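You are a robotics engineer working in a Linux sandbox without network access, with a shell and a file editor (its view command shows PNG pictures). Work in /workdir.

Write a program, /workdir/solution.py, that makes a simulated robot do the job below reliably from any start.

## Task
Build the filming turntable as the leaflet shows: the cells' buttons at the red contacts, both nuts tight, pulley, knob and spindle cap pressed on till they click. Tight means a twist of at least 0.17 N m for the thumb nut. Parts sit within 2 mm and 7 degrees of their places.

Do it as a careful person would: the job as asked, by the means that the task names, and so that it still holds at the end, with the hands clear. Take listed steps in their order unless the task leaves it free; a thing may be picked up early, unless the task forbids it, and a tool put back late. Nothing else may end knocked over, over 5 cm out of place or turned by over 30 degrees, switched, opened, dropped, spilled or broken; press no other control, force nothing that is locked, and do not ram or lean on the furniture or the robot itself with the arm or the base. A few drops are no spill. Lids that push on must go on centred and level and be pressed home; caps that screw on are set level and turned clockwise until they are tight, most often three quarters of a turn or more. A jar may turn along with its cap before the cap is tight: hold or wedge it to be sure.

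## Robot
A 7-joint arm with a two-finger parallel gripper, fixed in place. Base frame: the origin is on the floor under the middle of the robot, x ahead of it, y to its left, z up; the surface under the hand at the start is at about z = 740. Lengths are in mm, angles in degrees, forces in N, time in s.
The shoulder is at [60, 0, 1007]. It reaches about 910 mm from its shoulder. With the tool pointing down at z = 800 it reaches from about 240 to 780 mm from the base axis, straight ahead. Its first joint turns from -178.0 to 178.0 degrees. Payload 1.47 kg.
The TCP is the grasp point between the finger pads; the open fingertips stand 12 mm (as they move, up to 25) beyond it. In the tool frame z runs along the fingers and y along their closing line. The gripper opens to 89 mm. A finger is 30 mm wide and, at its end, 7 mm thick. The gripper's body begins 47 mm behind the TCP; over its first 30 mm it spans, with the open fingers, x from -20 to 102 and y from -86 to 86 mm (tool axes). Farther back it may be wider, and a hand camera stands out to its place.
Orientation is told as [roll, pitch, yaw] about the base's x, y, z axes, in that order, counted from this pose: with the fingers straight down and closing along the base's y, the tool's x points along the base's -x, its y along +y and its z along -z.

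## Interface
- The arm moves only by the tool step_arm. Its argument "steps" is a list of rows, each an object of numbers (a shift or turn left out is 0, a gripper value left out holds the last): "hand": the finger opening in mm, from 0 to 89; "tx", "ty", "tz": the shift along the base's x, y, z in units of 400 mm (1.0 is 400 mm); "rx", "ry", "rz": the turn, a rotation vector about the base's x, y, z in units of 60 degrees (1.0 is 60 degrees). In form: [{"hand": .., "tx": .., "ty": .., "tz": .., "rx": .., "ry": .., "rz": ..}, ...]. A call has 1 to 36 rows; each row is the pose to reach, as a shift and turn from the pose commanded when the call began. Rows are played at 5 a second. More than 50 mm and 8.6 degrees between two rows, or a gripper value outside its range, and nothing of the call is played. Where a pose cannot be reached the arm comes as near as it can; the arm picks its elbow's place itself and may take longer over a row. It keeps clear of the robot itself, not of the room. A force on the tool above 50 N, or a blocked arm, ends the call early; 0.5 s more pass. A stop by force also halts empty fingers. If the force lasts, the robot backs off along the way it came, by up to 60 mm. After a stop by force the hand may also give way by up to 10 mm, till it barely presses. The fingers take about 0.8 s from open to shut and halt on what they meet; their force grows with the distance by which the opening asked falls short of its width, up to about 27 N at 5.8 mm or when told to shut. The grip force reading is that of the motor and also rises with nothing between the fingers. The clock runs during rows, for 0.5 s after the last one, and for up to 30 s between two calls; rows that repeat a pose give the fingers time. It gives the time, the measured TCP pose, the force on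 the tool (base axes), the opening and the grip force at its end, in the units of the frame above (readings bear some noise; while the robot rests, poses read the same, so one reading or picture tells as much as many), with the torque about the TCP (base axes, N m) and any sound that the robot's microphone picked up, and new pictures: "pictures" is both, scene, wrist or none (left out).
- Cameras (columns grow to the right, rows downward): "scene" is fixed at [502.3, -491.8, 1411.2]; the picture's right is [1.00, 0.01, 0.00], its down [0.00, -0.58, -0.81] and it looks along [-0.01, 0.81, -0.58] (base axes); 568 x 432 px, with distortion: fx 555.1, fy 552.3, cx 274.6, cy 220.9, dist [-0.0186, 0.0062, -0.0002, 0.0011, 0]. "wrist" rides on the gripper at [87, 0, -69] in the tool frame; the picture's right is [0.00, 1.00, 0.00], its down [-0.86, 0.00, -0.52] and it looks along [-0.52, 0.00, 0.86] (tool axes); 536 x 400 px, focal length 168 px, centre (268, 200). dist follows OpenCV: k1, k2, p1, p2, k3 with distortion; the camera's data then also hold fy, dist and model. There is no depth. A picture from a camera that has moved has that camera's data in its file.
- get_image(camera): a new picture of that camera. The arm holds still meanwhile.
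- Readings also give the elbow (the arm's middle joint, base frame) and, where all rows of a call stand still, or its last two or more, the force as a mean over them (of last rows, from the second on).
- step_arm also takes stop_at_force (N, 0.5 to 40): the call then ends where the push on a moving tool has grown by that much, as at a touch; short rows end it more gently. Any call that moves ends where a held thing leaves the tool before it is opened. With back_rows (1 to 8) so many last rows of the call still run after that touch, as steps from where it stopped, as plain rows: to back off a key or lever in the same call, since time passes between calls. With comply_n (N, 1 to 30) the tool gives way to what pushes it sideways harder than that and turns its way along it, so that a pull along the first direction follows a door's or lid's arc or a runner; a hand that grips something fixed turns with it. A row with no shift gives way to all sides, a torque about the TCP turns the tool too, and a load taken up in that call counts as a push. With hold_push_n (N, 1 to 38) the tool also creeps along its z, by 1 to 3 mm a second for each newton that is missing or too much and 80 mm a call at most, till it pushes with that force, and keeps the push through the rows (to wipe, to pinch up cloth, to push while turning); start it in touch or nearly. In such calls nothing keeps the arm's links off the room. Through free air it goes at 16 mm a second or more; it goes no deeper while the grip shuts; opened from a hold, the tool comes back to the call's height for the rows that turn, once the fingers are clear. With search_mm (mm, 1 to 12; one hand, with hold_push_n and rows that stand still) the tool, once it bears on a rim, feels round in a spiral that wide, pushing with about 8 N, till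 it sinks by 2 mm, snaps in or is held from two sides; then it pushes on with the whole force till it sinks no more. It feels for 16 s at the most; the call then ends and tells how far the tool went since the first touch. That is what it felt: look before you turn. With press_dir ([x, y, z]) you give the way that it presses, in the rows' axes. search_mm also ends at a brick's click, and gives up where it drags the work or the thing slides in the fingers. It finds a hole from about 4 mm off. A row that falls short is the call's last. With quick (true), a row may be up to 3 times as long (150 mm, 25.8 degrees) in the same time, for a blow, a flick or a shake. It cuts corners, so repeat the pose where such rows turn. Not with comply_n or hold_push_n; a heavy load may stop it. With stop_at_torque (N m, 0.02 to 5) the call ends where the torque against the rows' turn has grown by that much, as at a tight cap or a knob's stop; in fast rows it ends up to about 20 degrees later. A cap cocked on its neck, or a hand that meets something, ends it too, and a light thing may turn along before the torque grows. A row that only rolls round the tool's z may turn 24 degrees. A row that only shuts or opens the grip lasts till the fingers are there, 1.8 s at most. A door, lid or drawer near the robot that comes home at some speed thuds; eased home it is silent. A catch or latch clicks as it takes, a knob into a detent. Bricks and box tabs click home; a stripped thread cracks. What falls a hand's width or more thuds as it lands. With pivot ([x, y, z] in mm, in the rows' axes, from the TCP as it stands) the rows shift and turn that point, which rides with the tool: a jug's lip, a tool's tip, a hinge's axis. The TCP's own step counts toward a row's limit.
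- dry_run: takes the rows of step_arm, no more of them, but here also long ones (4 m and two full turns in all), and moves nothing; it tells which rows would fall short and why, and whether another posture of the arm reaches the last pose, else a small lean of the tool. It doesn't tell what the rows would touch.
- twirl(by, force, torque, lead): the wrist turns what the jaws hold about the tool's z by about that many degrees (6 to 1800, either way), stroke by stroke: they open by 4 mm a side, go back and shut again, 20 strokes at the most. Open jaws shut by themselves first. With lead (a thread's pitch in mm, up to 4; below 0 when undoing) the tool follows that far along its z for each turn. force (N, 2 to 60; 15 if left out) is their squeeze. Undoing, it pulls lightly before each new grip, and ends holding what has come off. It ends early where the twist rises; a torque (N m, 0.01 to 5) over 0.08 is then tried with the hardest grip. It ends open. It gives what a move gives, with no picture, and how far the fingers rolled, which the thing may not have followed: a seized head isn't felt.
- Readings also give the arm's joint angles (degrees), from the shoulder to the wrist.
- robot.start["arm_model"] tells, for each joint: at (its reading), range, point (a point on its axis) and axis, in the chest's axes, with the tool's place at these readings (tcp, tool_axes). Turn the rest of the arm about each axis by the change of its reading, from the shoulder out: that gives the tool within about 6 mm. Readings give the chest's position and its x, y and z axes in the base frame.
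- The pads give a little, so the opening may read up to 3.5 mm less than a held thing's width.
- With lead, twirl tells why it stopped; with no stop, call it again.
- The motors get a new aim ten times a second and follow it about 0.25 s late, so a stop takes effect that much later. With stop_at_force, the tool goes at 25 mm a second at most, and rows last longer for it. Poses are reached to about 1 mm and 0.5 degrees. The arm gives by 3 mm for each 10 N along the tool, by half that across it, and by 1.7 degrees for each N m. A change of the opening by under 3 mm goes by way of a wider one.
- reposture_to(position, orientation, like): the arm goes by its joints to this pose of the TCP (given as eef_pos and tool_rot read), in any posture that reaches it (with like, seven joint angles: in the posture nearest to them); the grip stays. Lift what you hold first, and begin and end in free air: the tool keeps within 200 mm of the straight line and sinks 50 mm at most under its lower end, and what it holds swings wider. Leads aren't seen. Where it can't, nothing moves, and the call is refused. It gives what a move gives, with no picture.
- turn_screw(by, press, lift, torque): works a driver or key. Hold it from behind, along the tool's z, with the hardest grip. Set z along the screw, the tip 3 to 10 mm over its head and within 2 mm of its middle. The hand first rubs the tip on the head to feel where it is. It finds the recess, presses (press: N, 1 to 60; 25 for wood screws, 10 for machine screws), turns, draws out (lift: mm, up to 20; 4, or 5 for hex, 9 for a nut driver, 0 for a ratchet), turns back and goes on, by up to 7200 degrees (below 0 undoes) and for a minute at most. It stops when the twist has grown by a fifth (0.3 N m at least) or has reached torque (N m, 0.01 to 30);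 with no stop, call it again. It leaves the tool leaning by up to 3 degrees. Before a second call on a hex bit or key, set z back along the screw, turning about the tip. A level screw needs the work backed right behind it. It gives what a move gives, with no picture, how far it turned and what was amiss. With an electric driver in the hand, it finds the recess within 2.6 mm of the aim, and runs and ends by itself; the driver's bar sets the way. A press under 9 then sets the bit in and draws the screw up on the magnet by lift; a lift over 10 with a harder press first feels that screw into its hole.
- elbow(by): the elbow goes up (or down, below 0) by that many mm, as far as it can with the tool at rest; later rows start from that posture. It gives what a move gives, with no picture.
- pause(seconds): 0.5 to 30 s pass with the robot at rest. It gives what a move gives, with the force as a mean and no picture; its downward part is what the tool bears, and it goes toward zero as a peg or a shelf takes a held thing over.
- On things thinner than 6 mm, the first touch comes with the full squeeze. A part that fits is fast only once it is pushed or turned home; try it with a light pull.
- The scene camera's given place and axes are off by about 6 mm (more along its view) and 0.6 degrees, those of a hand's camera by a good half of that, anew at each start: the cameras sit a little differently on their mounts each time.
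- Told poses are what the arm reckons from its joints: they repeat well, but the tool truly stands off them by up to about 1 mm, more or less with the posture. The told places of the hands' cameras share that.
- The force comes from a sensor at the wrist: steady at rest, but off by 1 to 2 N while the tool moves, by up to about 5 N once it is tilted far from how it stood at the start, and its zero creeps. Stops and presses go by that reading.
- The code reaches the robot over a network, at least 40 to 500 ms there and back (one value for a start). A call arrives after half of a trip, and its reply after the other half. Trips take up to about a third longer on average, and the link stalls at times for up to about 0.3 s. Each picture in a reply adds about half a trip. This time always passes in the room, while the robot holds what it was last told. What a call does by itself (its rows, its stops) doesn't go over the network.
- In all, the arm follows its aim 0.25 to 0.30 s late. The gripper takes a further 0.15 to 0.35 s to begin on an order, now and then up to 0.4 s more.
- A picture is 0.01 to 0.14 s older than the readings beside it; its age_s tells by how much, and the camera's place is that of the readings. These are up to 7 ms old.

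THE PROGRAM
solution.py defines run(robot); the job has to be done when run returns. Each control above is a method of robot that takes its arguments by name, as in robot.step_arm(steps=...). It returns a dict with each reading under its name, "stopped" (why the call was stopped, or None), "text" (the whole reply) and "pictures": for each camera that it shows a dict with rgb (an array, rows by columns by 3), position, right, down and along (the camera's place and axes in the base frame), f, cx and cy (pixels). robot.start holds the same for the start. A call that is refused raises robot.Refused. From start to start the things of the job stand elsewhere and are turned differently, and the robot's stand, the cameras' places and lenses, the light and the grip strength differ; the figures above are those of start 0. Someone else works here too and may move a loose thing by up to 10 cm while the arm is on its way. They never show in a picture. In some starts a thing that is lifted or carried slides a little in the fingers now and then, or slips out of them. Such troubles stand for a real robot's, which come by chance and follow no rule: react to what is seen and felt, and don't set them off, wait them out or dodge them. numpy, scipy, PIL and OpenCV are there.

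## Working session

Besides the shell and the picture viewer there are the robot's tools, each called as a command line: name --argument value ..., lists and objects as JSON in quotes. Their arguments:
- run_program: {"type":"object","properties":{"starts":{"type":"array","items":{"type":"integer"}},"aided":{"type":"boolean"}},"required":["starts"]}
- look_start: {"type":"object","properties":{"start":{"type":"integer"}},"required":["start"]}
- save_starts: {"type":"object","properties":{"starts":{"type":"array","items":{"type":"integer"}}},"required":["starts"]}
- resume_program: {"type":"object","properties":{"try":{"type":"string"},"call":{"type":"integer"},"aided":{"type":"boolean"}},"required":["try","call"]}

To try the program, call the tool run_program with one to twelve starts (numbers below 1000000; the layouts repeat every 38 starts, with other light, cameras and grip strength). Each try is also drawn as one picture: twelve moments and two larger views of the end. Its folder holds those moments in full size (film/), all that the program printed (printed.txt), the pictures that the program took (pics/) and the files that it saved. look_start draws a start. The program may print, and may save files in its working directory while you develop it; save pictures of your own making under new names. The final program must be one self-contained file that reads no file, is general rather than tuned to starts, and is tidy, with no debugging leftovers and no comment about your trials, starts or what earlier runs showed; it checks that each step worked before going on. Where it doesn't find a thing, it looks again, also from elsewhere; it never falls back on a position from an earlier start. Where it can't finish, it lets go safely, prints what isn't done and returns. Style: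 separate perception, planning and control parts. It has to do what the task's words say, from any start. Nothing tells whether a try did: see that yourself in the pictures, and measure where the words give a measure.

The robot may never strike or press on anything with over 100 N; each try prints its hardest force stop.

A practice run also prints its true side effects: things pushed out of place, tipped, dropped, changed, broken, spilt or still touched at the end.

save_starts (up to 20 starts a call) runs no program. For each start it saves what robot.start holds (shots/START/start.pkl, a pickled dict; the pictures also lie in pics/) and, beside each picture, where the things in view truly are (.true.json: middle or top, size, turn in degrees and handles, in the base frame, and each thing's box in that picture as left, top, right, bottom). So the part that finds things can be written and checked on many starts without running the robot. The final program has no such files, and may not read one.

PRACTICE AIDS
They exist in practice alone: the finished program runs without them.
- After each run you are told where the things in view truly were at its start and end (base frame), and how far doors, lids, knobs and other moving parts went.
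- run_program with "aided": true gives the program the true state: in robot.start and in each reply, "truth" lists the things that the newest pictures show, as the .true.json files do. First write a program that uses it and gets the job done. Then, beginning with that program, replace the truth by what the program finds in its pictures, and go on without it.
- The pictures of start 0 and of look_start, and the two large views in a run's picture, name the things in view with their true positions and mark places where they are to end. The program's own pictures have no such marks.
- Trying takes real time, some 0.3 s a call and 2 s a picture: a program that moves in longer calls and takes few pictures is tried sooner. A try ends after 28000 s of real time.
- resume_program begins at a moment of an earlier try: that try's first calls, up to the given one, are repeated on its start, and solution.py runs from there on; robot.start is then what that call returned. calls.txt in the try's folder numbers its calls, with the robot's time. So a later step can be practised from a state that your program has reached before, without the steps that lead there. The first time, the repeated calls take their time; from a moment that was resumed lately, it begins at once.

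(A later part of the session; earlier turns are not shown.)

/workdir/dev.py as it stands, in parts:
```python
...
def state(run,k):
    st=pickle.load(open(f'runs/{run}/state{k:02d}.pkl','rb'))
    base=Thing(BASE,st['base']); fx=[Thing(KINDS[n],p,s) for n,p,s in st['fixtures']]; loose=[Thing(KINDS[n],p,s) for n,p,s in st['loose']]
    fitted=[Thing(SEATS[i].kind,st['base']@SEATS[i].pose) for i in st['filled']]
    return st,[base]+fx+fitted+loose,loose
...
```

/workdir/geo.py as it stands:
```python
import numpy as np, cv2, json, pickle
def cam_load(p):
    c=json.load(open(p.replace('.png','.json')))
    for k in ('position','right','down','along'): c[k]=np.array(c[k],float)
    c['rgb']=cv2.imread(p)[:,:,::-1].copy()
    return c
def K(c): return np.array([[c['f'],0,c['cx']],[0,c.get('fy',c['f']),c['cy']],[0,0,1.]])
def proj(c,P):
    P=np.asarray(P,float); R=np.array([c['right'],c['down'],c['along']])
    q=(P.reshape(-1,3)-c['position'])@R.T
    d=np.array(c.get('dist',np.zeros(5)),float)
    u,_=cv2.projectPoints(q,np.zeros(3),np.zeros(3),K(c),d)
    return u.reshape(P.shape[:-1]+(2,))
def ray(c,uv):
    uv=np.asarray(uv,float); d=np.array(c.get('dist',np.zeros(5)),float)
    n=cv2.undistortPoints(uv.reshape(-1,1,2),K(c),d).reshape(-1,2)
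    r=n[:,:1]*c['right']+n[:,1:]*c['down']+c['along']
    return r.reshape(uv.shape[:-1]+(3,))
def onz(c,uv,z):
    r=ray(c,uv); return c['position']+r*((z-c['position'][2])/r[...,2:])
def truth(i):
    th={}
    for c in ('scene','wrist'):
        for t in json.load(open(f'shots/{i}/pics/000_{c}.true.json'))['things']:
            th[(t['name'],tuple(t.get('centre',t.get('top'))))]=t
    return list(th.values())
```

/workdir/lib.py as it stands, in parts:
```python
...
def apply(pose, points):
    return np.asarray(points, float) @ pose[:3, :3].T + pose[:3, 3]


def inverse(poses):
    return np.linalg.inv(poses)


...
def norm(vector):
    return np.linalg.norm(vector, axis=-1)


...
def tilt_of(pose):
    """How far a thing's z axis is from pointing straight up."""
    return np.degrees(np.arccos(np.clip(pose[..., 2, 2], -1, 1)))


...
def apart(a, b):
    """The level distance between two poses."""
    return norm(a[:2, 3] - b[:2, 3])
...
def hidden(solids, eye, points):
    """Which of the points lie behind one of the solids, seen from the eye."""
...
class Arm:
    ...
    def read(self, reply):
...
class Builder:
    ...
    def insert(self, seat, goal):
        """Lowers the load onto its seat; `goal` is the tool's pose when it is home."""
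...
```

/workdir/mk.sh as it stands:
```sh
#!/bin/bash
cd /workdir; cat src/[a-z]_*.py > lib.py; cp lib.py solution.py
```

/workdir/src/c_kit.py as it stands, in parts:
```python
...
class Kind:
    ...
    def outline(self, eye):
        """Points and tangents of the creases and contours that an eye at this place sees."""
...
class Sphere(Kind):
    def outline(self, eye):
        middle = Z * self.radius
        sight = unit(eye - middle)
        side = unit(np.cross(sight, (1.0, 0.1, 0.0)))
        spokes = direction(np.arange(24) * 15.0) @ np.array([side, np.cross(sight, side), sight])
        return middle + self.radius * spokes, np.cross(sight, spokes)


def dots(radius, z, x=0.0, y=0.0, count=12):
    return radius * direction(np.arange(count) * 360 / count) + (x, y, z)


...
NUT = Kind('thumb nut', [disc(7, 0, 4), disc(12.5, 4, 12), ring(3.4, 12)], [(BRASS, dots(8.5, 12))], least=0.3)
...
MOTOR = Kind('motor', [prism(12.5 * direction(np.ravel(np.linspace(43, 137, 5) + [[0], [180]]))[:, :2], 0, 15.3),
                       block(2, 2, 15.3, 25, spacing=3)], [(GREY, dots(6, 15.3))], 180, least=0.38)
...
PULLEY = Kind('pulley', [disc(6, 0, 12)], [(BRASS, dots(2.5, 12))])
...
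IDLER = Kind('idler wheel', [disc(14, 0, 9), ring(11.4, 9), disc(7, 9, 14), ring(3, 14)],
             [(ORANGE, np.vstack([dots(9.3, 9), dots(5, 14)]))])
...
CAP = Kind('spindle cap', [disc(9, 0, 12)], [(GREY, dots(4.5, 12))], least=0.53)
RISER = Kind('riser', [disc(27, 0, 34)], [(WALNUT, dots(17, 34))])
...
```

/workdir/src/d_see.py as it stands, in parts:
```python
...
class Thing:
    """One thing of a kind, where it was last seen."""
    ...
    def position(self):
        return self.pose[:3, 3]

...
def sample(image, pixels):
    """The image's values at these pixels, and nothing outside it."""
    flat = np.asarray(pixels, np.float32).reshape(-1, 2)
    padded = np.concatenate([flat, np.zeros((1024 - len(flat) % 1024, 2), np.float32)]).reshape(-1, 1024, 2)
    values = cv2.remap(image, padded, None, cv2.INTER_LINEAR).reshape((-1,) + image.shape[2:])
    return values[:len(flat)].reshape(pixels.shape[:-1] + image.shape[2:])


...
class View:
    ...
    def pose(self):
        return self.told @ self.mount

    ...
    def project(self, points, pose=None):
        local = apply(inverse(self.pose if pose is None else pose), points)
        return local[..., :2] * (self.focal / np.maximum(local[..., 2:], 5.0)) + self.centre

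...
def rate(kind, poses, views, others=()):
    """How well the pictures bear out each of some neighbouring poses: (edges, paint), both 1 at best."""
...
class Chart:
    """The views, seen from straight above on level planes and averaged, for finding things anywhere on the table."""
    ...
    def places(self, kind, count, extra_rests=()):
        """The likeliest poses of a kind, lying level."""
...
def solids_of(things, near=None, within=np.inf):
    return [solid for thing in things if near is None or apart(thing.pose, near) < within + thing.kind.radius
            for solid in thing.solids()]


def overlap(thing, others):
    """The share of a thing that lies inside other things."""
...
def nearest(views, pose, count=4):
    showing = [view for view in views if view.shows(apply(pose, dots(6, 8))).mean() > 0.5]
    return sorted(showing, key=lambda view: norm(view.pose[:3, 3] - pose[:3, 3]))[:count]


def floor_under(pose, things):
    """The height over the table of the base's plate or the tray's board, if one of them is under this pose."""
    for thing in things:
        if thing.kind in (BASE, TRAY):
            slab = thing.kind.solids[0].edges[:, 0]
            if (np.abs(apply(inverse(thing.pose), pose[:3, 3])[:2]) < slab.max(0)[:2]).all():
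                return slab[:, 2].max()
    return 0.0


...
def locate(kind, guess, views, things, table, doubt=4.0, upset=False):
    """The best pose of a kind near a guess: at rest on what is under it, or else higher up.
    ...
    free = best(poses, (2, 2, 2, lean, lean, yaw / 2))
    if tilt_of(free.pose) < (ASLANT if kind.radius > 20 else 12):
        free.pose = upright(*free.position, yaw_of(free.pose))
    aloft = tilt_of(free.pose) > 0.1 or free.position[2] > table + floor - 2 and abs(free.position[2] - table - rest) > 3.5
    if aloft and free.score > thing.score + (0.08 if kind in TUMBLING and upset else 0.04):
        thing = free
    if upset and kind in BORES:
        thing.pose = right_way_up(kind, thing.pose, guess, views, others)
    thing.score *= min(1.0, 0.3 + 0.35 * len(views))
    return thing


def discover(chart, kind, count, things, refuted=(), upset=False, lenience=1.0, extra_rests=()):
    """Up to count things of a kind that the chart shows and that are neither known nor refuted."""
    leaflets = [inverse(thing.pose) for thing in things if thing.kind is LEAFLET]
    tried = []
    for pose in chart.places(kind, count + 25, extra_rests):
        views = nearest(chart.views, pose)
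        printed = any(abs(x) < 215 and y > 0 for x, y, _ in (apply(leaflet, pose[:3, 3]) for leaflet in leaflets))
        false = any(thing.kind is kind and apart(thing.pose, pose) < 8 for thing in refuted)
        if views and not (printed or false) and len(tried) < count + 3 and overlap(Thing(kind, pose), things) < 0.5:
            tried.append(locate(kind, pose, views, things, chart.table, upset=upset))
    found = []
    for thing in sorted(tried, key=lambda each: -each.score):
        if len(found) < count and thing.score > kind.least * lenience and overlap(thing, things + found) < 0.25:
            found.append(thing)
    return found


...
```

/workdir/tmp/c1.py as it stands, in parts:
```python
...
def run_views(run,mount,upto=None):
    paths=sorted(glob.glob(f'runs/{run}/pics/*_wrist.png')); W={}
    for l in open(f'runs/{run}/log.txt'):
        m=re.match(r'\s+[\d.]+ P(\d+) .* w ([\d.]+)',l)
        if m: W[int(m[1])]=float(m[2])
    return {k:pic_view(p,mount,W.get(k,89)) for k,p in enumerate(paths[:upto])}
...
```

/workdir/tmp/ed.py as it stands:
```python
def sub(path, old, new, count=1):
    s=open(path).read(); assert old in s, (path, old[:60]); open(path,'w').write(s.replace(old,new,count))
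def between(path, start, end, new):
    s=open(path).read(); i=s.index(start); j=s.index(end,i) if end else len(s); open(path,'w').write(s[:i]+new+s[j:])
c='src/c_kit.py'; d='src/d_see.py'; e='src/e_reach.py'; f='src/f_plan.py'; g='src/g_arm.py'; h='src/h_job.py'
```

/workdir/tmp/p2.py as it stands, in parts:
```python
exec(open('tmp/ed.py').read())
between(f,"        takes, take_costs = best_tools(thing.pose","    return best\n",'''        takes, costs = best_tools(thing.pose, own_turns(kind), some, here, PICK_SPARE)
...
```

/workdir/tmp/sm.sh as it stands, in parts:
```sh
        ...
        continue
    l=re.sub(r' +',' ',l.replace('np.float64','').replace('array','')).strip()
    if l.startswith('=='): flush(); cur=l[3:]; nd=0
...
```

View /workdir/tmp/o.png

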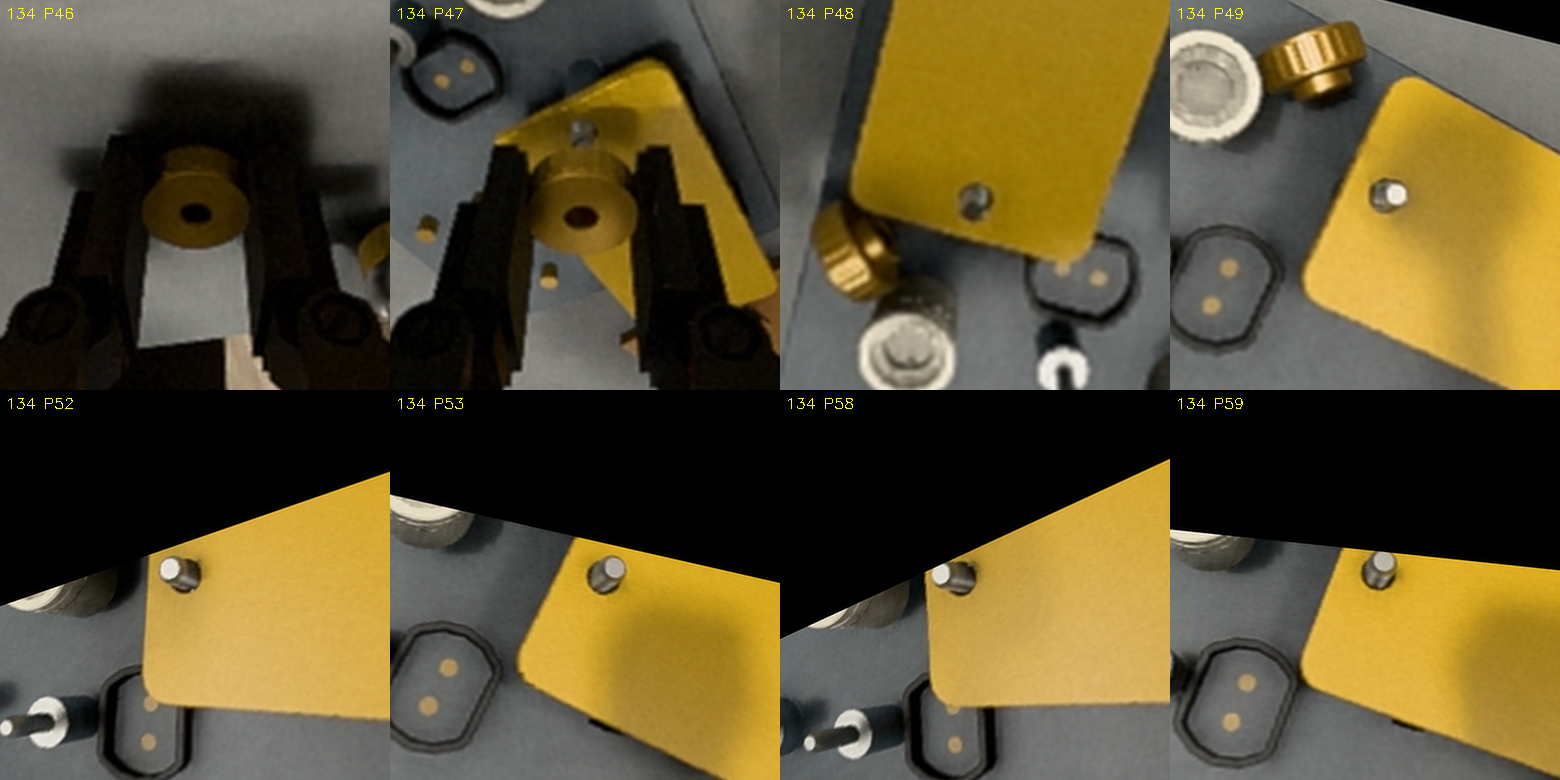

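```bash
cd /workdir && cl(){ sed 's/np.float64//g; s/array//g' | tr -s ' ' | cut -c1-${1:-200}; }; awk '/^== ball/{n++} n==4' runs/023_start150/log.txt | cl | head -24; echo ......; awk '/^== control/{on=1} /^== motor/{on=0} on' runs/023_start148/log.txt | cl | grep -v 'P[0-9]* .*w 8[89]' | head -60
```

```text
== ball 1301.2 call 382
 1305.8 P134 [643.9 296.6 813.2] w 88.8 0.0 F [ 0.5 -0.2 0.4] T [ 0.03 0.06 -0.01] 
 1308.1 P135 [610.8 355.7 813.3] w 88.8 0.0 F [0.3 0. 0.4] T [-0.01 0.05 0. ] 
 seen ball [700.84 371. 739.5 ] [-1.26 2.87 0. ] 0.39 0
 move aside ball
 1314.6 P136 [642.9 299.3 813.6] w 88.8 0.0 F [0.2 0.1 0.3] T [-0.03 0.03 0. ] 
 1317.0 P137 [609.1 357.8 813.8] w 88.8 0.1 F [ 0.1 -0.1 0.2] T [ 0. 0.01 -0.01] 
 seen ball [701.1 370.92 739.5 ] [ 0.25 -0.09 0. ] 0.41 0
!! trouble the ball cannot be taken where it lies call 386
 1326.9 [609.5 358.4 843.4] w 88.8 0.1 F [ 0.2 -0.2 0.4] T [0.03 0.03 0. ] 
 1329.2 P138 [528.6 405.4 870.2] w 88.8 0.1 F [0.4 0.1 0.5] T [-0.02 0.06 0. ] 
 1331.8 P139 [468.8 466.3 870.3] w 88.8 0.0 F [ 0.3 -0.1 0.3] T [ 0.01 0.04 -0.01] 
 shows base [0.81 0.91] [-0.32 -0.01 0. ]
 1335.7 P140 [212.1 675.6 827.7] w 88.8 0.0 F [0.1 0. 0.8] T [-0.06 0.01 -0.01] 
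 1338.5 P141 [ 99.1 554.6 827.3] w 88.8 0.1 F [0.1 0. 0.4] T [-0.03 0.02 -0.01] 
 1341.1 P142 [167.2 421. 827.9] w 88.8 0.1 F [0. 0.4 0.4] T [-0.08 0.01 -0.01] 
 1343.7 P143 [285.4 335.5 827.9] w 88.8 0.0 F [0.1 0.2 0.6] T [-0.06 0.03 -0.01] 
 1346.6 P144 [370.1 207.4 827.7] w 88.8 0.1 F [0.4 0.5 0.9] T [-0.11 0.1 -0.02] 
 1349.2 P145 [497.9 128.5 827.3] w 88.8 0.0 F [0.5 0.2 0.6] T [-0.05 0.11 0. ] 
 1352.0 P146 [593.4 1.1 827.4] w 88.8 0.0 F [0.3 0.3 0.4] T [-0.04 0.06 -0.02] 
 1354.8 P147 [763.9 53. 827.4] w 88.8 0.0 F [-0.1 0.1 0.7] T [-0.03 0.05 -0.01] 
 1357.4 P148 [857.1 176.7 827.2] w 88.8 0.0 F [ 0.3 -0.2 0.4] T [0.02 0.08 0.01] 
 1360.2 P149 [667.6 184.9 827.8] w 88.8 0.1 F [0.4 0.3 0.6] T [-0.06 0.1 -0.02] 
 1363.1 P150 [776.8 312.9 827.6] w 88.8 0.0 F [0.2 0.3 0.7] T [-0.07 0.07 -0.02] 
......
== control board 629.3 call 205
 seen knob [351.82 367.06 739.7 ] [ 0.28 -0.35 0. ] 0.93 0
 seen control board [325.91 345.5 739.7 ] [ 0.31 -0.32 0. ] 0.79 0
 plan 7.75 [438.44 52.83 769.95 0. 0. 51.9 ] [607.25 43.44 787.95 0. 0. -83.7 ] [-4. 0. 30.25] 17
 640.1 P70 [325.9 349.3 798.1] w 38.4 0.1 F [ 0.5 -0.9 -0.4] T [0.14 0.09 0. ] 
 last look 0.82 0.74
 TRUTH control board [-0.56 0.05 0.3 ] yaw 0 tilt 0
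 642.0 [325.7 349.4 798.1] w 24.4 0.1 F [ 0.5 -0.6 -0.1] T [0.1 0.1 0. ] 
 644.7 [325.5 349.4 779.4] w 24.4 0.1 F [ 0.6 -1.1 0. ] T [0.19 0.1 0. ] stopped in row 10: the force on the tool changed by as much as was ask
!! trouble the fingers met something above the control board call 210
 647.2 [325.5 349.4 809.3] w 24.4 0.0 F [ 0.7 -0.9 0.2] T [0.14 0.14 0.01] 
 shows base [0.8 0.92] [-0.24 0.29 0. ]
 seen knob [352.09 367.11 739.7 ] [0.27 0.04 0. ] 0.93 0
 seen control board [325.71 345.38 739.7 ] [-0.2 -0.18 0. ] 0.8 0
 plan 7.75 [438.22 52.84 769.95 0. 0. 51.87] [607.25 43.44 787.95 0. 0. -83.7 ] [-4. 0. 30.25] 17
 662.9 P75 [325.1 349.7 797.9] w 38.9 0.1 F [ 0.6 -1.3 -0.1] T [0.22 0.11 0.01] 
 last look 0.83 0.74
 TRUTH control board [-0.5 -0.19 0.3 ] yaw 0 tilt 0
 664.8 [325. 349.6 797.9] w 24.9 0.0 F [ 0.6 -1.3 -0.1] T [0.21 0.11 0.01] 
 667.5 [325.9 350.1 779.1] w 24.9 0.1 F [ 0.5 -1. -0.1] T [0.16 0.1 0.01] stopped in row 10: the force on the tool changed by as much as was ask
!! trouble the fingers met something above the control board call 218
 670.0 [324.8 349.3 809. ] w 24.9 0.1 F [ 0.8 -0.8 0.1] T [0.13 0.14 0. ] 
 shows base [0.82 0.92] [-0.69 0.53 0. ]
 seen knob [353.09 367.77 739.7 ] [1. 0.66 0. ] 0.93 0
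 seen control board [325.69 345.56 739.7 ] [0. 0.12 0. ] 0.81 0
 plan 5.25 [438.35 52.86 769.95 -0. -0. 51.84] [607.25 43.44 787.95 0. 0. -83.7 ] [-4. -0. 30.25] 17
 685.7 P80 [324.8 349.5 797.8] w 39.2 0.1 F [ 0.3 -0.9 0. ] T [ 0.16 0.07 -0.01] 
 last look 0.85 0.75
 TRUTH control board [-0.68 -0.16 0.3 ] yaw 0 tilt 0
 687.8 [324.8 349.5 797.8] w 25.2 0.0 F [ 0.3 -1.1 -0.1] T [ 0.18 0.06 -0.02] 
 690.9 [324.3 350.2 773.4] w 25.5 0.2 F [ 0.5 -1.1 0.6] T [0.17 0.05 0. ] stopped in row 12: the force on the tool changed by as much as was ask
!! trouble the fingers met something above the control board call 226
 693.4 [325. 349.6 803.6] w 25.2 0.0 F [ 0.4 -0.7 -0.1] T [ 0.12 0.09 -0.01] 
 shows base [0.8 0.92] [0. 0. 0.]
 fixtures [('leaflet', ([530.96, 593.81, 739.7 ]), (0.81)), ('tray', ([608.92, 306.23, 739.7 ]), (0.61))]
 seen knob [353.6 368.15 739.7 ] [0.51 0.38 0. ] 0.93 0
 seen control board [325.71 345.64 739.7 ] [0.04 0.02 0. ] 0.8 0
 plan 4.69 [435.97 52.45 771.75 -0. -0. 52.29] [606.82 43.82 789.75 0. 0. -84.07] [-0. 0. 32.05] 17
 741.2 P95 [326. 346.4 799.9] w 38.9 0.1 F [ 0.3 -1. -0.1] T [ 0.16 0.08 -0.01] 
 last look 0.83 0.73
 TRUTH control board [-0.75 -0.15 0.3 ] yaw 0 tilt 0
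 742.7 [326. 346.4 800. ] w 24.9 0.2 F [ 0.5 -1.1 -0.1] T [0.17 0.08 0. ] 
 746.0 [326.1 346.4 771.8] w 24.9 0.0 F [ 0.3 -0.9 0. ] T [0.14 0.07 0. ] 
 747.6 P96 [326.1 346.4 771.8] w 17.1 22.8 F [ 0.2 -1.1 0. ] T [0.15 0.06 0. ] 
 gripped [-0.52 -0.65 0.05] width 17.1 17
 749.5 [325.9 346.1 791.6] w 17.1 23.2 F [ 0.2 -0.9 -0.4] T [ 0.14 0.05 -0.01] 
 755.2 P97 [498.2 420.7 810.4] w 17.1 22.9 F [ 0.3 -0.9 -0.3] T [ 0.13 0.07 -0.01] 
 slide 0.0 0 0.67 still [0.67] best 0.0 -2 0.68
 TRUTH control board [ 0.17 0.1 -0.3 ] yaw 0 tilt 0
 shows base [0.64 0.8 ] [0.21 0.19 0. ]
 base [-0.02 0.01 0.12] -0.0 [0.79 0.74 0.45]
 757.9 [498.9 419.7 801.4] w 17.1 22.5 F [ 0.3 -0.7 -0.5] T [0.12 0.07 0. ] 
 761.3 [498.4 420. 790.1] w 17.1 22.1 F [ 0.4 -0.9 0.4] T [ 0.13 0.08 -0.01] stopped in row 14: the force on the tool changed by as much as was ask
 depth [0.07 0.75 0.3 ] []
 762.8 [498.4 420. 790. ] w 22.1 0.1 F [ 0.4 -0.9 0.2] T [ 0.13 0.07 -0.01] 
 764.8 [498.4 419.9 825.3] w 22.1 0.0 F [ 0.5 -1.1 -0.2] T [0.17 0.09 0. ] 
 base [-0.03 0.12 0.07] 0.01 [0.64 0.69]
 examined [-0.27 0.69 -0.62] 0.3 score 0.81 nominal 0.76
 TRUTH control board [-0.33 0.68 0.3 ] yaw 0 tilt 0
```

```bash
cd /workdir && cl(){ sed 's/np.float64//g; s/array//g' | tr -s ' ' | cut -c1-${1:-200}; }; awk '/^== drive/{on=1} /^== idler/{on=0} on' runs/023_start114/log.txt | cl | head -48; echo ......; awk '/^== cell/{n++} n==1' runs/023_start125/log.txt | cl | sed -n 9,80p
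```

```text
== drive wheel 984.3 call 347
 987.4 P115 [335.6 373. 814.6] w 88.8 0.0 F [-0.6 0.2 -0.2] T [-0.03 -0.1 0.01] 
 989.5 P116 [278.9 409.6 814.4] w 88.8 0.0 F [-0.1 0.3 -0.6] T [-0.04 -0.02 0.01] 
 seen riser [295.11 539.13 740.1 ] [ 1.19 -0.66 0. ] 0.88 0
 seen spindle cap [311.46 389.57 740.1 ] [-0.31 0.7 0. ] 0.69 0
 seen drive wheel [353.97 465.03 740.1 ] [ 0.53 -0.12 0. ] 0.92 0
 plan 1.41 [550.15 57.7 774.11 -0. -0. 2.3 ] [608.37 42.32 801.11 0. 0. 6.68] [ 0. 0. 34.01] 24
 992.7 P117 [354. 465.1 801.6] w 46.0 0.1 F [-0.1 0.4 -0.5] T [-0.05 -0.01 0. ] 
 last look 0.93 0.27
 994.6 [354. 465.1 801.6] w 32.0 0.0 F [-0.4 0.4 -0.5] T [-0.06 -0.06 0.01] 
 997.9 [353.9 465.1 774.1] w 32.0 0.1 F [-0.2 0.2 -0.3] T [-0.03 -0.02 0.01] 
 999.6 P118 [354. 465.2 774.2] w 0.0 22.1 F [-0.2 0.1 -0.2] T [-0.02 -0.03 0.01] 
 gripped [-0.18 0.12 0.09] width 0.0 24
 1001.3 [354. 465.1 774.1] w 32.0 0.1 F [-0.1 0.1 -0.3] T [-0.02 -0.01 0.01] 
!! trouble the fingers did not close on the drive wheel as they should call 354
 1003.8 [354. 465. 803.5] w 32.0 0.0 F [-0.3 0.3 -0.4] T [-0.04 -0.06 0. ] 
 1006.1 P119 [347.5 365.8 860.1] w 88.8 0.0 F [-0.6 0.6 -0.4] T [-0.1 -0.1 0. ] 
 1008.4 P120 [267.4 416.6 860.3] w 88.8 0.1 F [-0.2 0.4 -0.2] T [-0.06 -0.04 0.01] 
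 found drive wheel 0 [(([274.49, 437.37, 740.1 ]), (0.89), 0)]
 LOST drive wheel from [353.96 465.02 740.1 ] at [354. 465.1 774.1] call 357 [([401.0, 309.0, 747.0], 0), ([275.0, 438.0, 748.0], 0)]
 1013.8 P121 [496.1 278.5 870.8] w 88.8 0.1 F [-0.4 0.5 -0.2] T [-0.08 -0.06 0.01] 
 1016.1 P122 [444.9 346.6 870.5] w 88.8 0.1 F [ 0.1 0.2 -0.4] T [-0.04 0.01 0. ] 
 shows base [0.8 0.92] [0.09 0.14 0. ]
 1018.9 P123 [266.6 344.2 814.1] w 88.8 0.1 F [-0.3 0.3 -0.2] T [-0.05 -0.05 0.01] 
 1021.0 P124 [206. 373.7 814.2] w 88.8 0.0 F [-0.2 0.3 -0.3] T [-0.05 -0.04 0. ] 
 seen spindle cap [310.78 388.85 740.1 ] [-0.69 -0.72 0. ] 0.77 0
 seen drive wheel [274.43 436.87 740.1 ] [-0.06 -0.5 0. ] 0.93 0
 plan 1.42 [486.66 63.86 774.11 -0. 0. -3.86] [608.37 42.32 801.11 0. 0. 6.68] [ 0. 0. 34.01] 24
 1024.1 P125 [274.7 436.7 801.7] w 46.0 0.0 F [-0.4 0.4 -0.5] T [-0.06 -0.07 0.01] 
 last look 0.94 0.88
 TRUTH drive wheel [ 0.59 1.1 -0.6 ] yaw -28 tilt 0
 1026.0 [274.6 436.7 801.8] w 32.0 0.0 F [-0.5 0.4 -0.4] T [-0.06 -0.08 0.01] 
 1029.2 [274.5 436.7 773.9] w 32.0 0.0 F [-0.6 0.5 -0.3] T [-0.07 -0.09 0. ] 
 1030.7 P126 [274.6 436.6 774.1] w 24.0 27.6 F [-0.3 0.4 0.7] T [-0.08 -0.09 0.02] 
 gripped [ 0.04 -0.31 -0.01] width 24.0 24
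 1032.6 [274.4 437.1 794. ] w 0.0 21.4 F [-0.5 0.3 -0.3] T [-0.05 -0.08 0.01] 
!! trouble the drive wheel has left the fingers call 366
 1034.2 [274.4 437. 794. ] w 28.1 0.0 F [-0.6 0.5 -0.3] T [-0.07 -0.11 0. ] 
 1036.8 [274.5 436.6 824.3] w 28.1 0.1 F [-0.4 0.4 -0.3] T [-0.07 -0.07 0. ] 
 1038.8 P127 [278.7 337.7 860.5] w 88.8 0.2 F [-0.4 0.3 -0.4] T [-0.04 -0.07 0. ] 
 1041.1 P128 [193.5 379.5 860.6] w 88.8 0.1 F [-0.3 0.5 -0.1] T [-0.08 -0.04 0.01] 
 found drive wheel 0 [(([274.51, 437.1 , 740.1 ]), (0.9), 0)]
 LOST drive wheel from [274.41 436.9 740.1 ] at [274.4 437.1 794. ] call 370 [([401.0, 309.0, 747.0], 0), ([275.0, 438.0, 748.0], 0)]
 1046.0 P129 [496.4 278.6 870.9] w 88.8 0.0 F [-0.5 0.7 -0.3] T [-0.11 -0.08 0.01] 
 1048.3 P130 [444.5 346.4 870.3] w 88.8 0.1 F [-0.6 0.3 -0.2] T [-0.05 -0.08 0. ] 
 shows base [0.76 0.92] [ 0.39 -0.09 0. ]
 1051.0 P131 [266.6 344. 814.2] w 88.8 0.0 F [-0.2 0.2 -0.1] T [-0.03 -0.03 0.01] 
 1053.0 P132 [206.1 373.9 814.1] w 88.8 0.2 F [-0.5 0.4 -0.1] T [-0.06 -0.08 0.02] 
......
 last look 0.82 0.78
 TRUTH teal cell [-0.94 2.05 -0.12] yaw 0 tilt 11
 123.1 [563.7 284.3 806.5] w 25.6 0.1 F [0.1 0.1 0.1] T [-0.02 0.02 -0.01] 
 126.4 [562.9 284.8 778.7] w 25.6 0.0 F [0.1 0.3 0.1] T [-0.05 0.01 -0.01] 
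 127.9 P22 [562.9 284.9 779. ] w 18.0 25.9 F [0.2 0.2 0.5] T [-0.03 0.04 -0.01] 
 gripped [ 0.35 -0.24 0.08] width 18.0 18
 129.9 [563. 284.5 798.9] w 18.0 25.7 F [ 0. 0.2 -0.3] T [-0.02 0. -0.01] 
 134.3 P23 [524.5 488.9 813.7] w 0.0 21.5 F [0.2 0.1 0.1] T [-0.02 0.03 0. ] stopped in row 19: the held thing left the tool; the commanded pose is
!! trouble the arm was stopped in row 19: the held thing left the tool; the commanded pose is now the measured one call 32
 136.2 [524.5 488.9 813.8] w 22.8 0.1 F [0.3 0.2 0.2] T [-0.04 0.05 -0.01] 
 138.7 [524.7 489.1 843.9] w 22.8 0.0 F [0.3 0.2 0. ] T [-0.03 0.05 -0.01] 
 140.7 P24 [495.8 515.2 860.8] w 88.8 0.0 F [0.1 0.1 0.1] T [ 0. 0.02 -0.01] 
 144.9 P25 [431.5 458.4 861.2] w 88.8 0.1 F [0.4 0.1 0. ] T [-0.01 0.07 0. ] 
 found cell 0 [(([530.51, 489.2 , 749.8 ]), (0.34), 0)]
 LOST cell from [563.32 284.85 748.1 ] at [524.5 488.9 813.7] call 36 [([668.0, 338.0, 759.0], 0), ([535.0, 489.0, 769.0], 84), ([626.0, 230.0, 757.0], 11)]
 149.3 P26 [419.3 405.1 871.2] w 88.8 0.0 F [ 0.2 0.3 -0.1] T [-0.05 0.03 -0.01] 
 151.7 P27 [351.4 455.5 871.3] w 88.8 0.0 F [0.3 0.2 0. ] T [-0.02 0.05 -0.01] 
 shows base [0.75 0.96] [-0.38 -0.01 0. ]
 154.3 P28 [495.5 402.9 824.3] w 88.8 0.1 F [ 0.2 0.3 -0.2] T [-0.04 0.03 0. ] 
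 156.4 P29 [446.7 450.1 824.3] w 88.8 0.0 F [0.3 0.1 0. ] T [-0.02 0.04 -0.01] 
 seen cell [533.6 487.85 756.74] [ 3.08 -1.35 6.94] 0.53 0
 plan 2.66 [681.98 45.93 787.44 -5.42 -2.58 115.44] [674.55 46.44 784.92 -0. -0. 92.91] [-0. 0.94 30.77] 18
 162.3 P30 [534.4 489.7 815.3] w 40.4 0.0 F [0.1 0.2 0. ] T [-0.03 0.01 0. ] 
 last look 0.55 0.49
 TRUTH teal cell [0.8 1.61 3.25] yaw -1 tilt 84
 164.2 [534.3 489.8 815.4] w 26.4 0.1 F [0.2 0.1 0.1] T [-0.02 0.03 0. ] 
 167.6 [534.2 489.8 787.5] w 26.4 0.1 F [0.1 0.2 0.1] T [-0.02 0.01 0. ] 
 169.3 P31 [534.1 489.8 787.6] w 18.0 25.8 F [0. 0.2 0.2] T [-0.05 0.02 0. ] 
 gripped [-0.29 0.11 0.15] width 18.0 18
 171.2 [534.5 490.5 807.3] w 18.0 25.6 F [ 0.2 0.1 -0.5] T [-0.01 0.03 -0.01] 
 173.8 P32 [524.5 489.1 813.4] w 18.0 26.2 F [ 0.2 0.1 -0.6] T [-0.01 0.03 0. ] 
 slide 0.0 0 0.58 still [0.58] best 0.0 0 0.58
 TRUTH teal cell [0.22 0.55 2.51] yaw 0 tilt 75
 shows base [0.73 0.96] [0.2 0.1 0. ]
 base [ 0.05 0.03 -0.17] 0.0 [0.74 0.6 0.68]
 176.2 [524.3 488.8 803.9] w 18.0 26.1 F [ 0.1 0.2 -0.3] T [-0.04 0.01 0. ] 
 179.9 [524.9 489.6 791.5] w 18.0 26.5 F [0.5 0.3 0.8] T [ 0. 0.06 -0.01] stopped in row 15: the force on the tool changed by as much as was ask
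 depth [-0.16 1.07 6.43] []
 183.6 [523.8 490.5 788.9] w 18.0 25.8 F [-0.2 0. 1.3] T [-0.01 0.12 0. ] stopped in row 15: the force on the tool changed by as much as was ask
 depth [-1.58 1.04 3.83] []
 200.9 [524.5 489.7 786.3] w 18.0 26.0 F [-5.3 0.9 8.8] T [0.06 0.3 0.18] the tool went since the first touch: [0.2, -0.9, -2.5]
 202.1 [524.1 489.4 786.4] w 18.0 26.1 F [-1.8 4.3 1.6] T [0.11 0.17 0.17] 
 depth [-0.63 0.4 1.33] []
 204.8 [524.2 489.6 786.2] w 18.0 26.1 F [0.1 0.5 0.4] T [-0.01 0.06 0.01] stopped in row 10: the force on the tool changed by as much as was ask
 depth [-0.69 0.62 1.13] []
 222.2 [523.6 488. 783.8] w 18.0 26.0 F [-1.1 1.1 9.4] T [ 0.08 0.17 -0.01] the tool went since the first touch: [-0.6, -1.6, -2.6]
 223.3 [523.6 488. 783.8] w 18.0 26.0 F [2.4 5.1 0.9] T [0.15 0.09 0.01] 
 depth [-0.1 -0.99 -1.27] []
 225.6 [523.6 488.1 783.7] w 18.0 26.2 F [-2. -0.3 11.1] T [ 0.12 0.27 -0.03] 
 depth [-0.17 -0.91 -1.37] []
!! trouble the cell does not go home call 55
 228.2 [522.6 484.8 804.5] w 18.0 26.2 F [ 0. 0.3 -0.5] T [-0.05 0. 0. ] 
 233.9 P33 [413. 363.9 800.4] w 18.0 26.2 F [ 0.1 0.2 -0.3] T [-0.03 0.02 -0.01] 
 resync 4.18
 slide 0.0 0 0.41 still [0.41] best 0.0 -2 0.44
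 TRUTH teal cell [0.15 0.52 3.5 ] yaw 0 tilt 75
 236.1 [414.4 368.3 780.4] w 18.0 25.8 F [ 0.1 0.1 -0.1] T [-0.01 0.01 0. ] 
 239.4 [414.6 368.3 771.1] w 18.0 26.2 F [0. 0.1 0.8] T [-0.02 0.01 0. ] stopped in row 13: the force on the tool changed by as much as was ask
 240.8 [414.6 368.4 771.1] w 22.8 0.0 F [0. 0.2 0.1] T [-0.04 0. 0. ] 
 242.9 [414.5 367.8 806. ] w 22.8 0.2 F [0.1 0.1 0. ] T [-0.01 0. -0.01] 
 244.9 P34 [419.1 404.7 870.9] w 88.8 0.0 F [0.2 0.2 0. ] T [-0.03 0.02 0. ] 
 247.1 P35 [351.5 455.9 870.6] w 88.8 0.1 F [0.2 0.1 0. ] T [-0.03 0.02 0. ] 
 shows base [0.76 0.96] [-0.84 -2.01 0. ]
 249.9 P36 [379. 281.5 814.9] w 88.8 0.0 F [0.1 0.2 0. ] T [-0.04 0.02 0. ] 
 252.0 P37 [330.9 327.9 814.9] w 88.8 0.1 F [0.1 0.2 0.1] T [-0.04 0.01 0. ] 
 seen knob [347.81 390.12 740.1 ] [0.15 0. 0. ] 0.92 0
 seen thumb nut [440.57 303.84 740.1 ] [ 0.24 -0.48 0. ] 0.91 0
 seen motor [375.05 325.58 740.1 ] [-0.14 0.1 0. ] 0.61 0
 seen cell [415.11 364.13 740.1 ] [ 0.81 -2.71 0. ] 0.84 0
 plan 0.85 [508.62 45.72 766.92 -0. 0. -2.35] [674.61 46.44 780.92 0. 0. 92.91] [ 0. -0. 26.82] 18
 255.6 P38 [415.8 364.2 794.5] w 40.4 0.1 F [ 0.3 -0.1 0.2] T [0. 0.03 0. ] 
 last look 0.85 0.74
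```

```bash
cd /workdir && export OMP_NUM_THREADS=1 OPENBLAS_NUM_THREADS=1 && grep -h -B1 -E '^  LOST' runs/02[0-3]_*/log.txt | grep found | sed 's/np.float64//g; s/array//g' | tr -s ' ' | cut -c1-120; grep -h -E '^  found' runs/022*/log.txt | sed 's/np.float64//g; s/array//g' | tr -s ' ' | cut -c1-120 | head -20; cat > tmp/n1.py <<'EOF'
import sys; sys.path.insert(0,'.')
from tmp.c1 import *
run='023_start134'; st,things,loose=state(run,3); V=run_views(run,st['mount'],52); table=st['table']
things=[t for t in things if not (t.kind is NUT and t.position[1]>230)]
views=[V[48],V[49]]; place=np.array([539.9,472.9,table]); ch=Chart(views,table,place,180)
def vis(t,views): 
    o=solids_of(things,t.pose,60); return sum(len(v.outline(t.kind,t.pose,o)[0]) for v in views)/max(1,sum(len(t.kind.outline(apply(inverse(t.pose),v.pose[:3,3]))[0]) for v in views))
for p in ch.places(NUT,14,(9.0,)):
    t0=time.time(); vs=nearest(views,p); t=Thing(NUT,p)
    if not vs: print('no view'); continue
    l=locate(NUT,p,vs,things,table,upset=True)
    print(p[:3,3],'ov %.2f vis %.2f'%(overlap(t,things),vis(t,vs)),'->',apply(l.pose,Z*6),round(l.score,2),round(tilt_of(l.pose)),'vis %.2f ov %.2f'%(vis(l,vs),overlap(l,things)),np.ravel(rate(NUT,l.pose[None],vs,solids_of(things,l.pose,60))),round(time.time()-t0,1))
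EOF
python tmp/n1.py
```

```text
 found thrust bearing 0 [(([377.2 , 373.02, 739.7 ]), (0.82), 0)]
 found riser 0 [(([222.96, 504.55, 740.6 ]), (0.87), 0)]
 found riser 0 [(([374.45, 553.99, 739.7 ]), (0.87), 0)]
 found cover 0 [(([575.3 , 440.4 , 749.38]), (0.93), 0)]
 found motor 0 [(([444.63, 465.34, 749.35]), (0.56), 0)]
 found idler wheel 0 [(([243.98, 588.14, 739.65]), (0.84), 0)]
 found drive wheel 0 [(([274.49, 437.37, 740.1 ]), (0.89), 0)]
 found drive wheel 0 [(([274.51, 437.1 , 740.1 ]), (0.9), 0)]
 found cell 0 [(([584.13, 284.17, 747.4 ]), (0.81), 0)]
 found cell 0 [(([530.51, 489.2 , 749.8 ]), (0.34), 0)]
 found control board 0 [(([475.71, 294.73, 744.57]), (0.75), 7)]
 found motor 0 [(([407.46, 362.41, 765.1 ]), (0.47), 180)]
 found thumb nut 0 [(([530.11, 458.11, 763.28]), (0.78), 90)]
 found cell 0 [(([702.2 , 246.82, 748.4 ]), (0.8), 0)]
 found knob 0 [(([376.02, 249.26, 749.78]), (0.79), 90)]
 found motor 0 [(([359.72, 272.95, 748.14]), (0.61), 90)]
 found spindle cap 0 [(([204.52, 450.8 , 747.99]), (0.74), 90)]
 found pulley 0 [(([359.18, 288.33, 746. ]), (0.67), 95)]
 found riser 0 [(([109.75, 639.59, 765.96]), (0.86), 90)]
 found idler wheel 0 [(([239.18, 541.19, 752.98]), (0.67), 90)]
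 found thumb nut 0 [(([416.57, 274.63, 739. ]), (0.7), 0)]
[581.9 306.4 741.1] ov 0.90 vis 0.47 -> [581.14 314.21 755.1 ] 0.3 180 vis 1.00 ov 0.28 [0.52 0.91] 0.5
[577.4 316.9 750.1] ov 0.02 vis 1.00 -> [581.09 314.2  755.1 ] 0.3 180 vis 1.00 ov 0.24 [0.52 0.91] 0.5
[710.9 547.9 741.1] ov 0.00 vis 0.00 -> [710.9 547.9 747.1] -0.19 0 vis 0.00 ov 0.00 [0. 0.] 0.1
[610.4 385.9 741.1] ov 0.00 vis 0.09 -> [611.28 386.92 747.1 ] -0.1 0 vis 0.08 ov 0.00 [0.46 0.  ] 0.5
[701.9 541.9 750.1] ov 0.00 vis 0.00 -> [701.9 541.9 747.1] -0.19 0 vis 0.00 ov 0.00 [0. 0.] 0.1
[548.9 507.4 750.1] ov 0.00 vis 0.91 -> [546.94 505.34 763.28] 0.46 90 vis 0.91 ov 0.00 [0.46 0.99] 0.9
[596.9 337.9 741.1] ov 0.82 vis 0.82 -> [600.78 328.93 761.58] 0.2 90 vis 1.00 ov 0.01 [0.34 0.93] 0.5
[653.9 637.9 750.1] ov 0.00 vis 0.00 -> [653.9 637.9 747.1] -0.19 0 vis 0.00 ov 0.00 [0. 0.] 0.1
[526.4 459.4 750.1] ov 0.19 vis 0.16 -> [524.81 455.24 763.28] 0.77 90 vis 0.11 ov 0.23 [0.8  0.97] 0.7
[637.4 646.9 750.1] ov 0.00 vis 0.00 -> [637.4 646.9 747.1] -0.19 0 vis 0.00 ov 0.00 [0. 0.] 0.1
[602.9 292.9 750.1] ov 0.00 vis 0.99 -> [607.96 280.22 755.1 ] 0.25 180 vis 1.00 ov 0.45 [0.46 0.89] 0.3
[592.4 369.4 741.1] ov 0.00 vis 0.20 -> [589.93 375.77 753.58] 0.26 90 vis 0.21 ov 0.00 [0.49 0.85] 0.5
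[532.4 445.9 741.1] ov 0.91 vis 0.07 -> [536.32 445.24 756.8 ] -0.12 0 vis 0.08 ov 0.65 [0.6 0. ] 0.7
[575.9 367.9 741.1] ov 0.00 vis 0.33 -> [576.08 370.12 753.58] 0.22 90 vis 0.28 ov 0.00 [0.46 0.8 ] 0.5
```

```bash
cd /workdir && cat exp.py && python - <<'EOF'
exec(open('tmp/ed.py').read())
sub(d,'def floor_under(','''def exposure(kind, pose, views, others):
    """The share of a thing's outline that other things and the hand leave in view."""
    whole = sum(len(kind.outline(apply(inverse(pose), view.pose[:3, 3]))[0]) for view in views)
    return sum(len(view.outline(kind, pose, others)[0]) for view in views) / max(whole, 1)


def on_table(place, radius, views, others):
    """Whether the grey table or known things lie round a place, and not the floor beyond the table's edge."""
    points = place + np.vstack([dots(radius + by, 0) for by in (12, 30)])
    return np.mean([(norm(sample(view.tones, view.project(points))[:, 1:3]) < 0.13) | hidden(others, view.pose[:3, 3], points)
                    for view in views]) > 0.5


def floor_under(''')
sub(d,"""    thing.score *= min(1.0, 0.3 + 0.35 * len(views))
""","""    thing.score *= min(1.0, 0.3 + 0.35 * len(views)) * min(1.0, exposure(kind, thing.pose, views, others) / 0.4)
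""")
between(d,"    for pose in chart.places(kind, count + 25, extra_rests):","    found = []","""    for pose in chart.places(kind, count + 40, extra_rests):
        views, others = nearest(chart.views, pose), solids_of(things, pose, kind.radius + 60)
        printed = any(abs(x) < 215 and y > 0 for x, y, _ in (apply(leaflet, pose[:3, 3]) for leaflet in leaflets))
        false = any(thing.kind is kind and apart(thing.pose, pose) < 8 for thing in refuted)
        if (views and not (printed or false) and len(tried) < count + 3 + 2 * upset
                and overlap(Thing(kind, pose), things) < 0.5 and exposure(kind, pose, views, others) > 0.25
                and on_table(np.append(pose[:2, 3], chart.table), kind.radius, views, others)):
            tried.append(locate(kind, pose, views, things, chart.table, upset=upset))
""")
EOF
./mk.sh; cat > tmp/n2.py <<'EOF'
import sys; sys.path.insert(0,'.')
from tmp.c1 import *
run='023_start134'; st,things,loose=state(run,3); V=run_views(run,st['mount'],74); table=st['table']
things=[t for t in things if not (t.kind is NUT and t.position[1]>230)]
show=lambda F:[(apply(t.pose,Z*6).round(0),round(t.score,2),round(tilt_of(t.pose))) for t in F]
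print(show(discover(Chart([V[48],V[49]],table,np.array([539.9,472.9,table]),180),NUT,3,things,(),True,0.5,(9.0,))))
ch=Chart([V[k] for k in range(64,74)],table,st['base'][:3,3],600)
for k in (NUT,PULLEY,RISER,IDLER,CAP,MOTOR): print(k.name,show(discover(ch,k,3,things,(),True,0.5,(9.0,))))
EOF
export OMP_NUM_THREADS=1 OPENBLAS_NUM_THREADS=1; python tmp/n2.py
```

```text
"""usage: exp.py RUN STATE script  -> solution.py = lib + restore(robot) + script"""
import sys,base64,subprocess
subprocess.run('./mk.sh')
run,state,script=sys.argv[1:4]
blob=base64.b64encode(open(f'runs/{run}/state{int(state):02d}.pkl','rb').read()).decode()
lib=open('lib.py').read()
open('solution.py','w').write(lib+f'''

import base64
ST=pickle.loads(base64.b64decode("{blob}"))
'''+open('tmp/restore.py').read()+open(script).read())
[(array([547., 505., 763.]), np.float64(0.46), 90), (array([581., 314., 755.]), np.float64(0.3), 180), (array([597., 329., 762.]), np.float64(0.2), 90)]
thumb nut [(array([920.,  96., 761.]), np.float64(0.17), 37)]
pulley []
riser [(array([744., 331., 776.]), np.float64(0.25), 90), (array([728., 346., 776.]), np.float64(0.25), 90), (array([827.,   4., 770.]), np.float64(0.23), 78)]
idler wheel []
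spindle cap [(array([752.,  15., 756.]), np.float64(0.41), 19), (array([216., 355., 795.]), np.float64(0.29), 82)]
motor [(array([757.,  18., 753.]), np.float64(0.32), 13), (array([392., 200., 775.]), np.float64(0.22), 148), (array([213., 342., 760.]), np.float64(0.22), 180)]
```

```bash
cd /workdir && cat tmp/restore.py tmp/t10.py | cut -c1-250
```

```text
KINDS={k.name:k for k in list(KIT)+[BASE,TRAY,LEAFLET]}
def restore(robot):
    if 'wrist' not in (robot.start.get('pictures') or {}):
        robot.start=dict(robot.start); robot.start['pictures']=robot.get_image(camera='wrist')['pictures']
    b=Builder(robot); n=b.bench
    b.arm.mount[:]=ST['mount']; n.table=ST['table']; n.base=Thing(BASE,ST['base'])
    n.fixtures=[Thing(KINDS[k],p,s) for k,p,s in ST['fixtures']]; n.loose=[Thing(KINDS[k],p,s) for k,p,s in ST['loose']]
    n.filled=[SEATS[k] for k in ST['filled']]
    n.ground=ST.get('ground',NO_LOAD)
    return b
"""symbolic run of the builder's decisions"""
import sys; sys.path.insert(0,'.')
import lib
from dev import *
lib.log=lambda *a:None
class FakeArm:
    pass
class FB(Builder):
    def __init__(s,things,ground=None):
        s.arm=FakeArm(); b=s.bench=Bench(s.arm); b.base=things[0]; b.fixtures=[t for t in things if t.kind in (TRAY,LEAFLET)]; b.loose=[t for t in things if t.kind in KIT]
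        b.ground=np.concatenate([apply(t.pose,t.kind.edges[::20,0]) for t in things if t.kind in (BASE,TRAY) or t.score>.6])
        b.inspect=lambda t:[]; s.out=[]; s.drawn=False
    def pick(s,thing,plan,views): s.bench.loose.remove(thing); s.k=thing.kind; s.out.append('<%s aside %.1f lean %d w%d>'%(thing.kind.name,plan.cost,tilt_of(thing.pose@plan.tool),plan.width))
    def put_down(s,goal): s.bench.loose.append(Thing(s.k,upright(*goal[:2,3],740,yaw_of(goal)),1.0))
    def draw_in(s,cover,goal):
        bench=s.bench; hook=plan_hook(cover,bench.things(cover),740)
        if not hook: raise Trouble('no hook')
        tool,way=hook; fixed=[t for t in bench.things() if t not in bench.loose]
        plans={by: plan_transfer(Thing(COVER, moved(cover.pose, way * by)), goal, fixed, bench.table) for by in range(16, 65, 8)}
        by = min(plans, key=lambda each: plans[each].cost if plans[each] else 100 - each / 10)
        s.out.append('<draw %d lean %d %s>'%(by,tilt_of(tool),[p and round(float(p.cost)) for p in plans.values()])); cover.pose=moved(cover.pose,way*by)
    def sim(s):
        bench=s.bench
        for seat in [x for step in STEPS for x in sorted(step,key=lambda e:-stance(bench.base.pose@e.pose)[0])]:
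            kind=seat.kind
            for _ in range(5):
                known=[t for t in bench.loose if t.kind is kind]
                if not known: s.out.append('(no %s)'%kind.name); break
                thing=max(known,key=lambda t:t.score); goal=bench.base.pose@raised(seat.pose,BALL_FALL*(kind is BALL)); askew=tilt_of(thing.pose)>3.5
                plan=None if askew or s.burdens(thing) else plan_transfer(thing,goal,bench.things(thing),740)
                rails=kind is COVER and not askew and thing.position[2]>752 and not s.drawn
                if plan and rails and plan.cost>AWKWARD: s.draw_in(thing,goal); s.drawn=True; continue
                if plan and s.stage(thing,[],s.better_staged(thing,goal,plan.cost)): continue
                if plan:
                    if plan.cost>7: s.out.append('%s %.0f/%d/%d'%(kind.name,plan.cost,tilt_of(thing.pose@plan.tool),tilt_of(goal@plan.turn@plan.tool)))
                    bench.loose.remove(thing); break
                try:
                    hindrance=None if askew else s.hindrance(thing,goal,True)
                    if not hindrance and kind is COVER and not askew and thing.position[2]>752: s.draw_in(thing,goal); s.drawn=True
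                    else: s.move_aside(hindrance or thing)
                except Trouble as e: s.out.append('!!%s at %s r%d'%(e,thing.position.round(),norm((thing.position-SHOULDER)[:2]))); (thing in bench.loose and bench.loose.remove(thing)); break
            else: s.out.append('!!loop '+kind.name)
            bench.filled.append(seat)
        return s.out
if __name__=='__main__':
    for s in map(int,sys.argv[1:]):
        t0=time.time(); print(s,' | '.join(FB(inv(s)).sim()),'%ds'%(time.time()-t0),flush=True)
```

```bash
cd /workdir && ls tmp/inv*.pkl | tr '\n' ' '; grep -n -A12 'def truth' geo.py; python -c "
import geo
for t in geo.truth(36): print({k:v for k,v in t.items() if k in ('name','centre','yaw','tilt','size')})
"; ls tmp/t*.py | tr '\n' ' '; grep -l 'geo.truth\|import geo' tmp/*.py
```

```text
tmp/inv0.pkl tmp/inv1.pkl tmp/inv10.pkl tmp/inv11.pkl tmp/inv15.pkl tmp/inv21.pkl tmp/inv22.pkl tmp/inv24.pkl tmp/inv29.pkl tmp/inv30.pkl tmp/inv35.pkl tmp/inv37.pkl tmp/inv6.pkl tmp/inv8.pkl tmp/inv9.pkl 21:def truth(i):
22-    th={}
23-    for c in ('scene','wrist'):
24-        for t in json.load(open(f'shots/{i}/pics/000_{c}.true.json'))['things']:
25-            th[(t['name'],tuple(t.get('centre',t.get('top'))))]=t
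26-    return list(th.values())
{'name': 'turntable base', 'centre': [562.0, 494.0, 773.0], 'size': [260.0, 144.0, 67.0], 'yaw': -48.0, 'tilt': 0}
{'name': 'small motor', 'centre': [400.0, 346.0, 752.0], 'size': [19.0, 25.0, 25.0], 'yaw': 119.0, 'tilt': 0}
{'name': 'idler wheel', 'centre': [271.0, 548.0, 747.0], 'size': [28.0, 28.0, 14.0], 'yaw': -41.0, 'tilt': 0}
{'name': 'thrust bearing', 'centre': [258.0, 681.0, 744.0], 'size': [28.0, 28.0, 9.0], 'yaw': 176.0, 'tilt': 0}
{'name': 'drive wheel', 'centre': [323.0, 475.0, 748.0], 'size': [56.0, 56.0, 17.0], 'yaw': -26.0, 'tilt': 0}
{'name': 'steel ball', 'centre': [739.0, 98.0, 748.0], 'size': [16.0, 16.0, 16.0], 'yaw': -16.0, 'tilt': 0}
{'name': 'steel ball', 'centre': [702.0, 370.0, 748.0], 'size': [16.0, 16.0, 16.0], 'yaw': -47.0, 'tilt': 0}
{'name': 'steel ball', 'centre': [520.0, 230.0, 748.0], 'size': [16.0, 16.0, 16.0], 'yaw': 62.0, 'tilt': 0}
{'name': 'steel ball', 'centre': [606.0, 296.0, 748.0], 'size': [16.0, 16.0, 16.0], 'yaw': 53.0, 'tilt': 0}
{'name': 'cell cover', 'centre': [775.0, 311.0, 759.0], 'size': [106.0, 54.0, 4.0], 'yaw': -47.0, 'tilt': 0}
{'name': 'control board', 'centre': [618.0, 147.0, 751.0], 'size': [58.0, 36.0, 22.0], 'yaw': 62.0, 'tilt': 0}
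{'name': 'turntable platter', 'centre': [386.0, 640.0, 747.0], 'size': [140.0, 140.0, 15.0], 'yaw': -45.0, 'tilt': 0}
{'name': 'walnut riser', 'centre': [227.0, 593.0, 757.0], 'size': [54.0, 54.0, 34.0], 'yaw': 36.0, 'tilt': 0}
{'name': 'drive pulley', 'centre': [455.0, 442.0, 746.0], 'size': [12.0, 12.0, 12.0], 'yaw': 113.0, 'tilt': 0}
{'name': 'teal cell', 'centre': [667.0, 268.0, 757.0], 'size': [65.0, 18.0, 18.0], 'yaw': -47.0, 'tilt': 11}
{'name': 'teal cell', 'centre': [724.0, 206.0, 757.0], 'size': [65.0, 18.0, 18.0], 'yaw': -47.0, 'tilt': 11}
tmp/t1.py tmp/t10.py tmp/t11.py tmp/t2.py tmp/t3.py tmp/t4.py tmp/t5.py tmp/t6.py tmp/t7.py tmp/t8.py tmp/t9.py tmp/tail.py tmp/k4.py
tmp/m2.py
```

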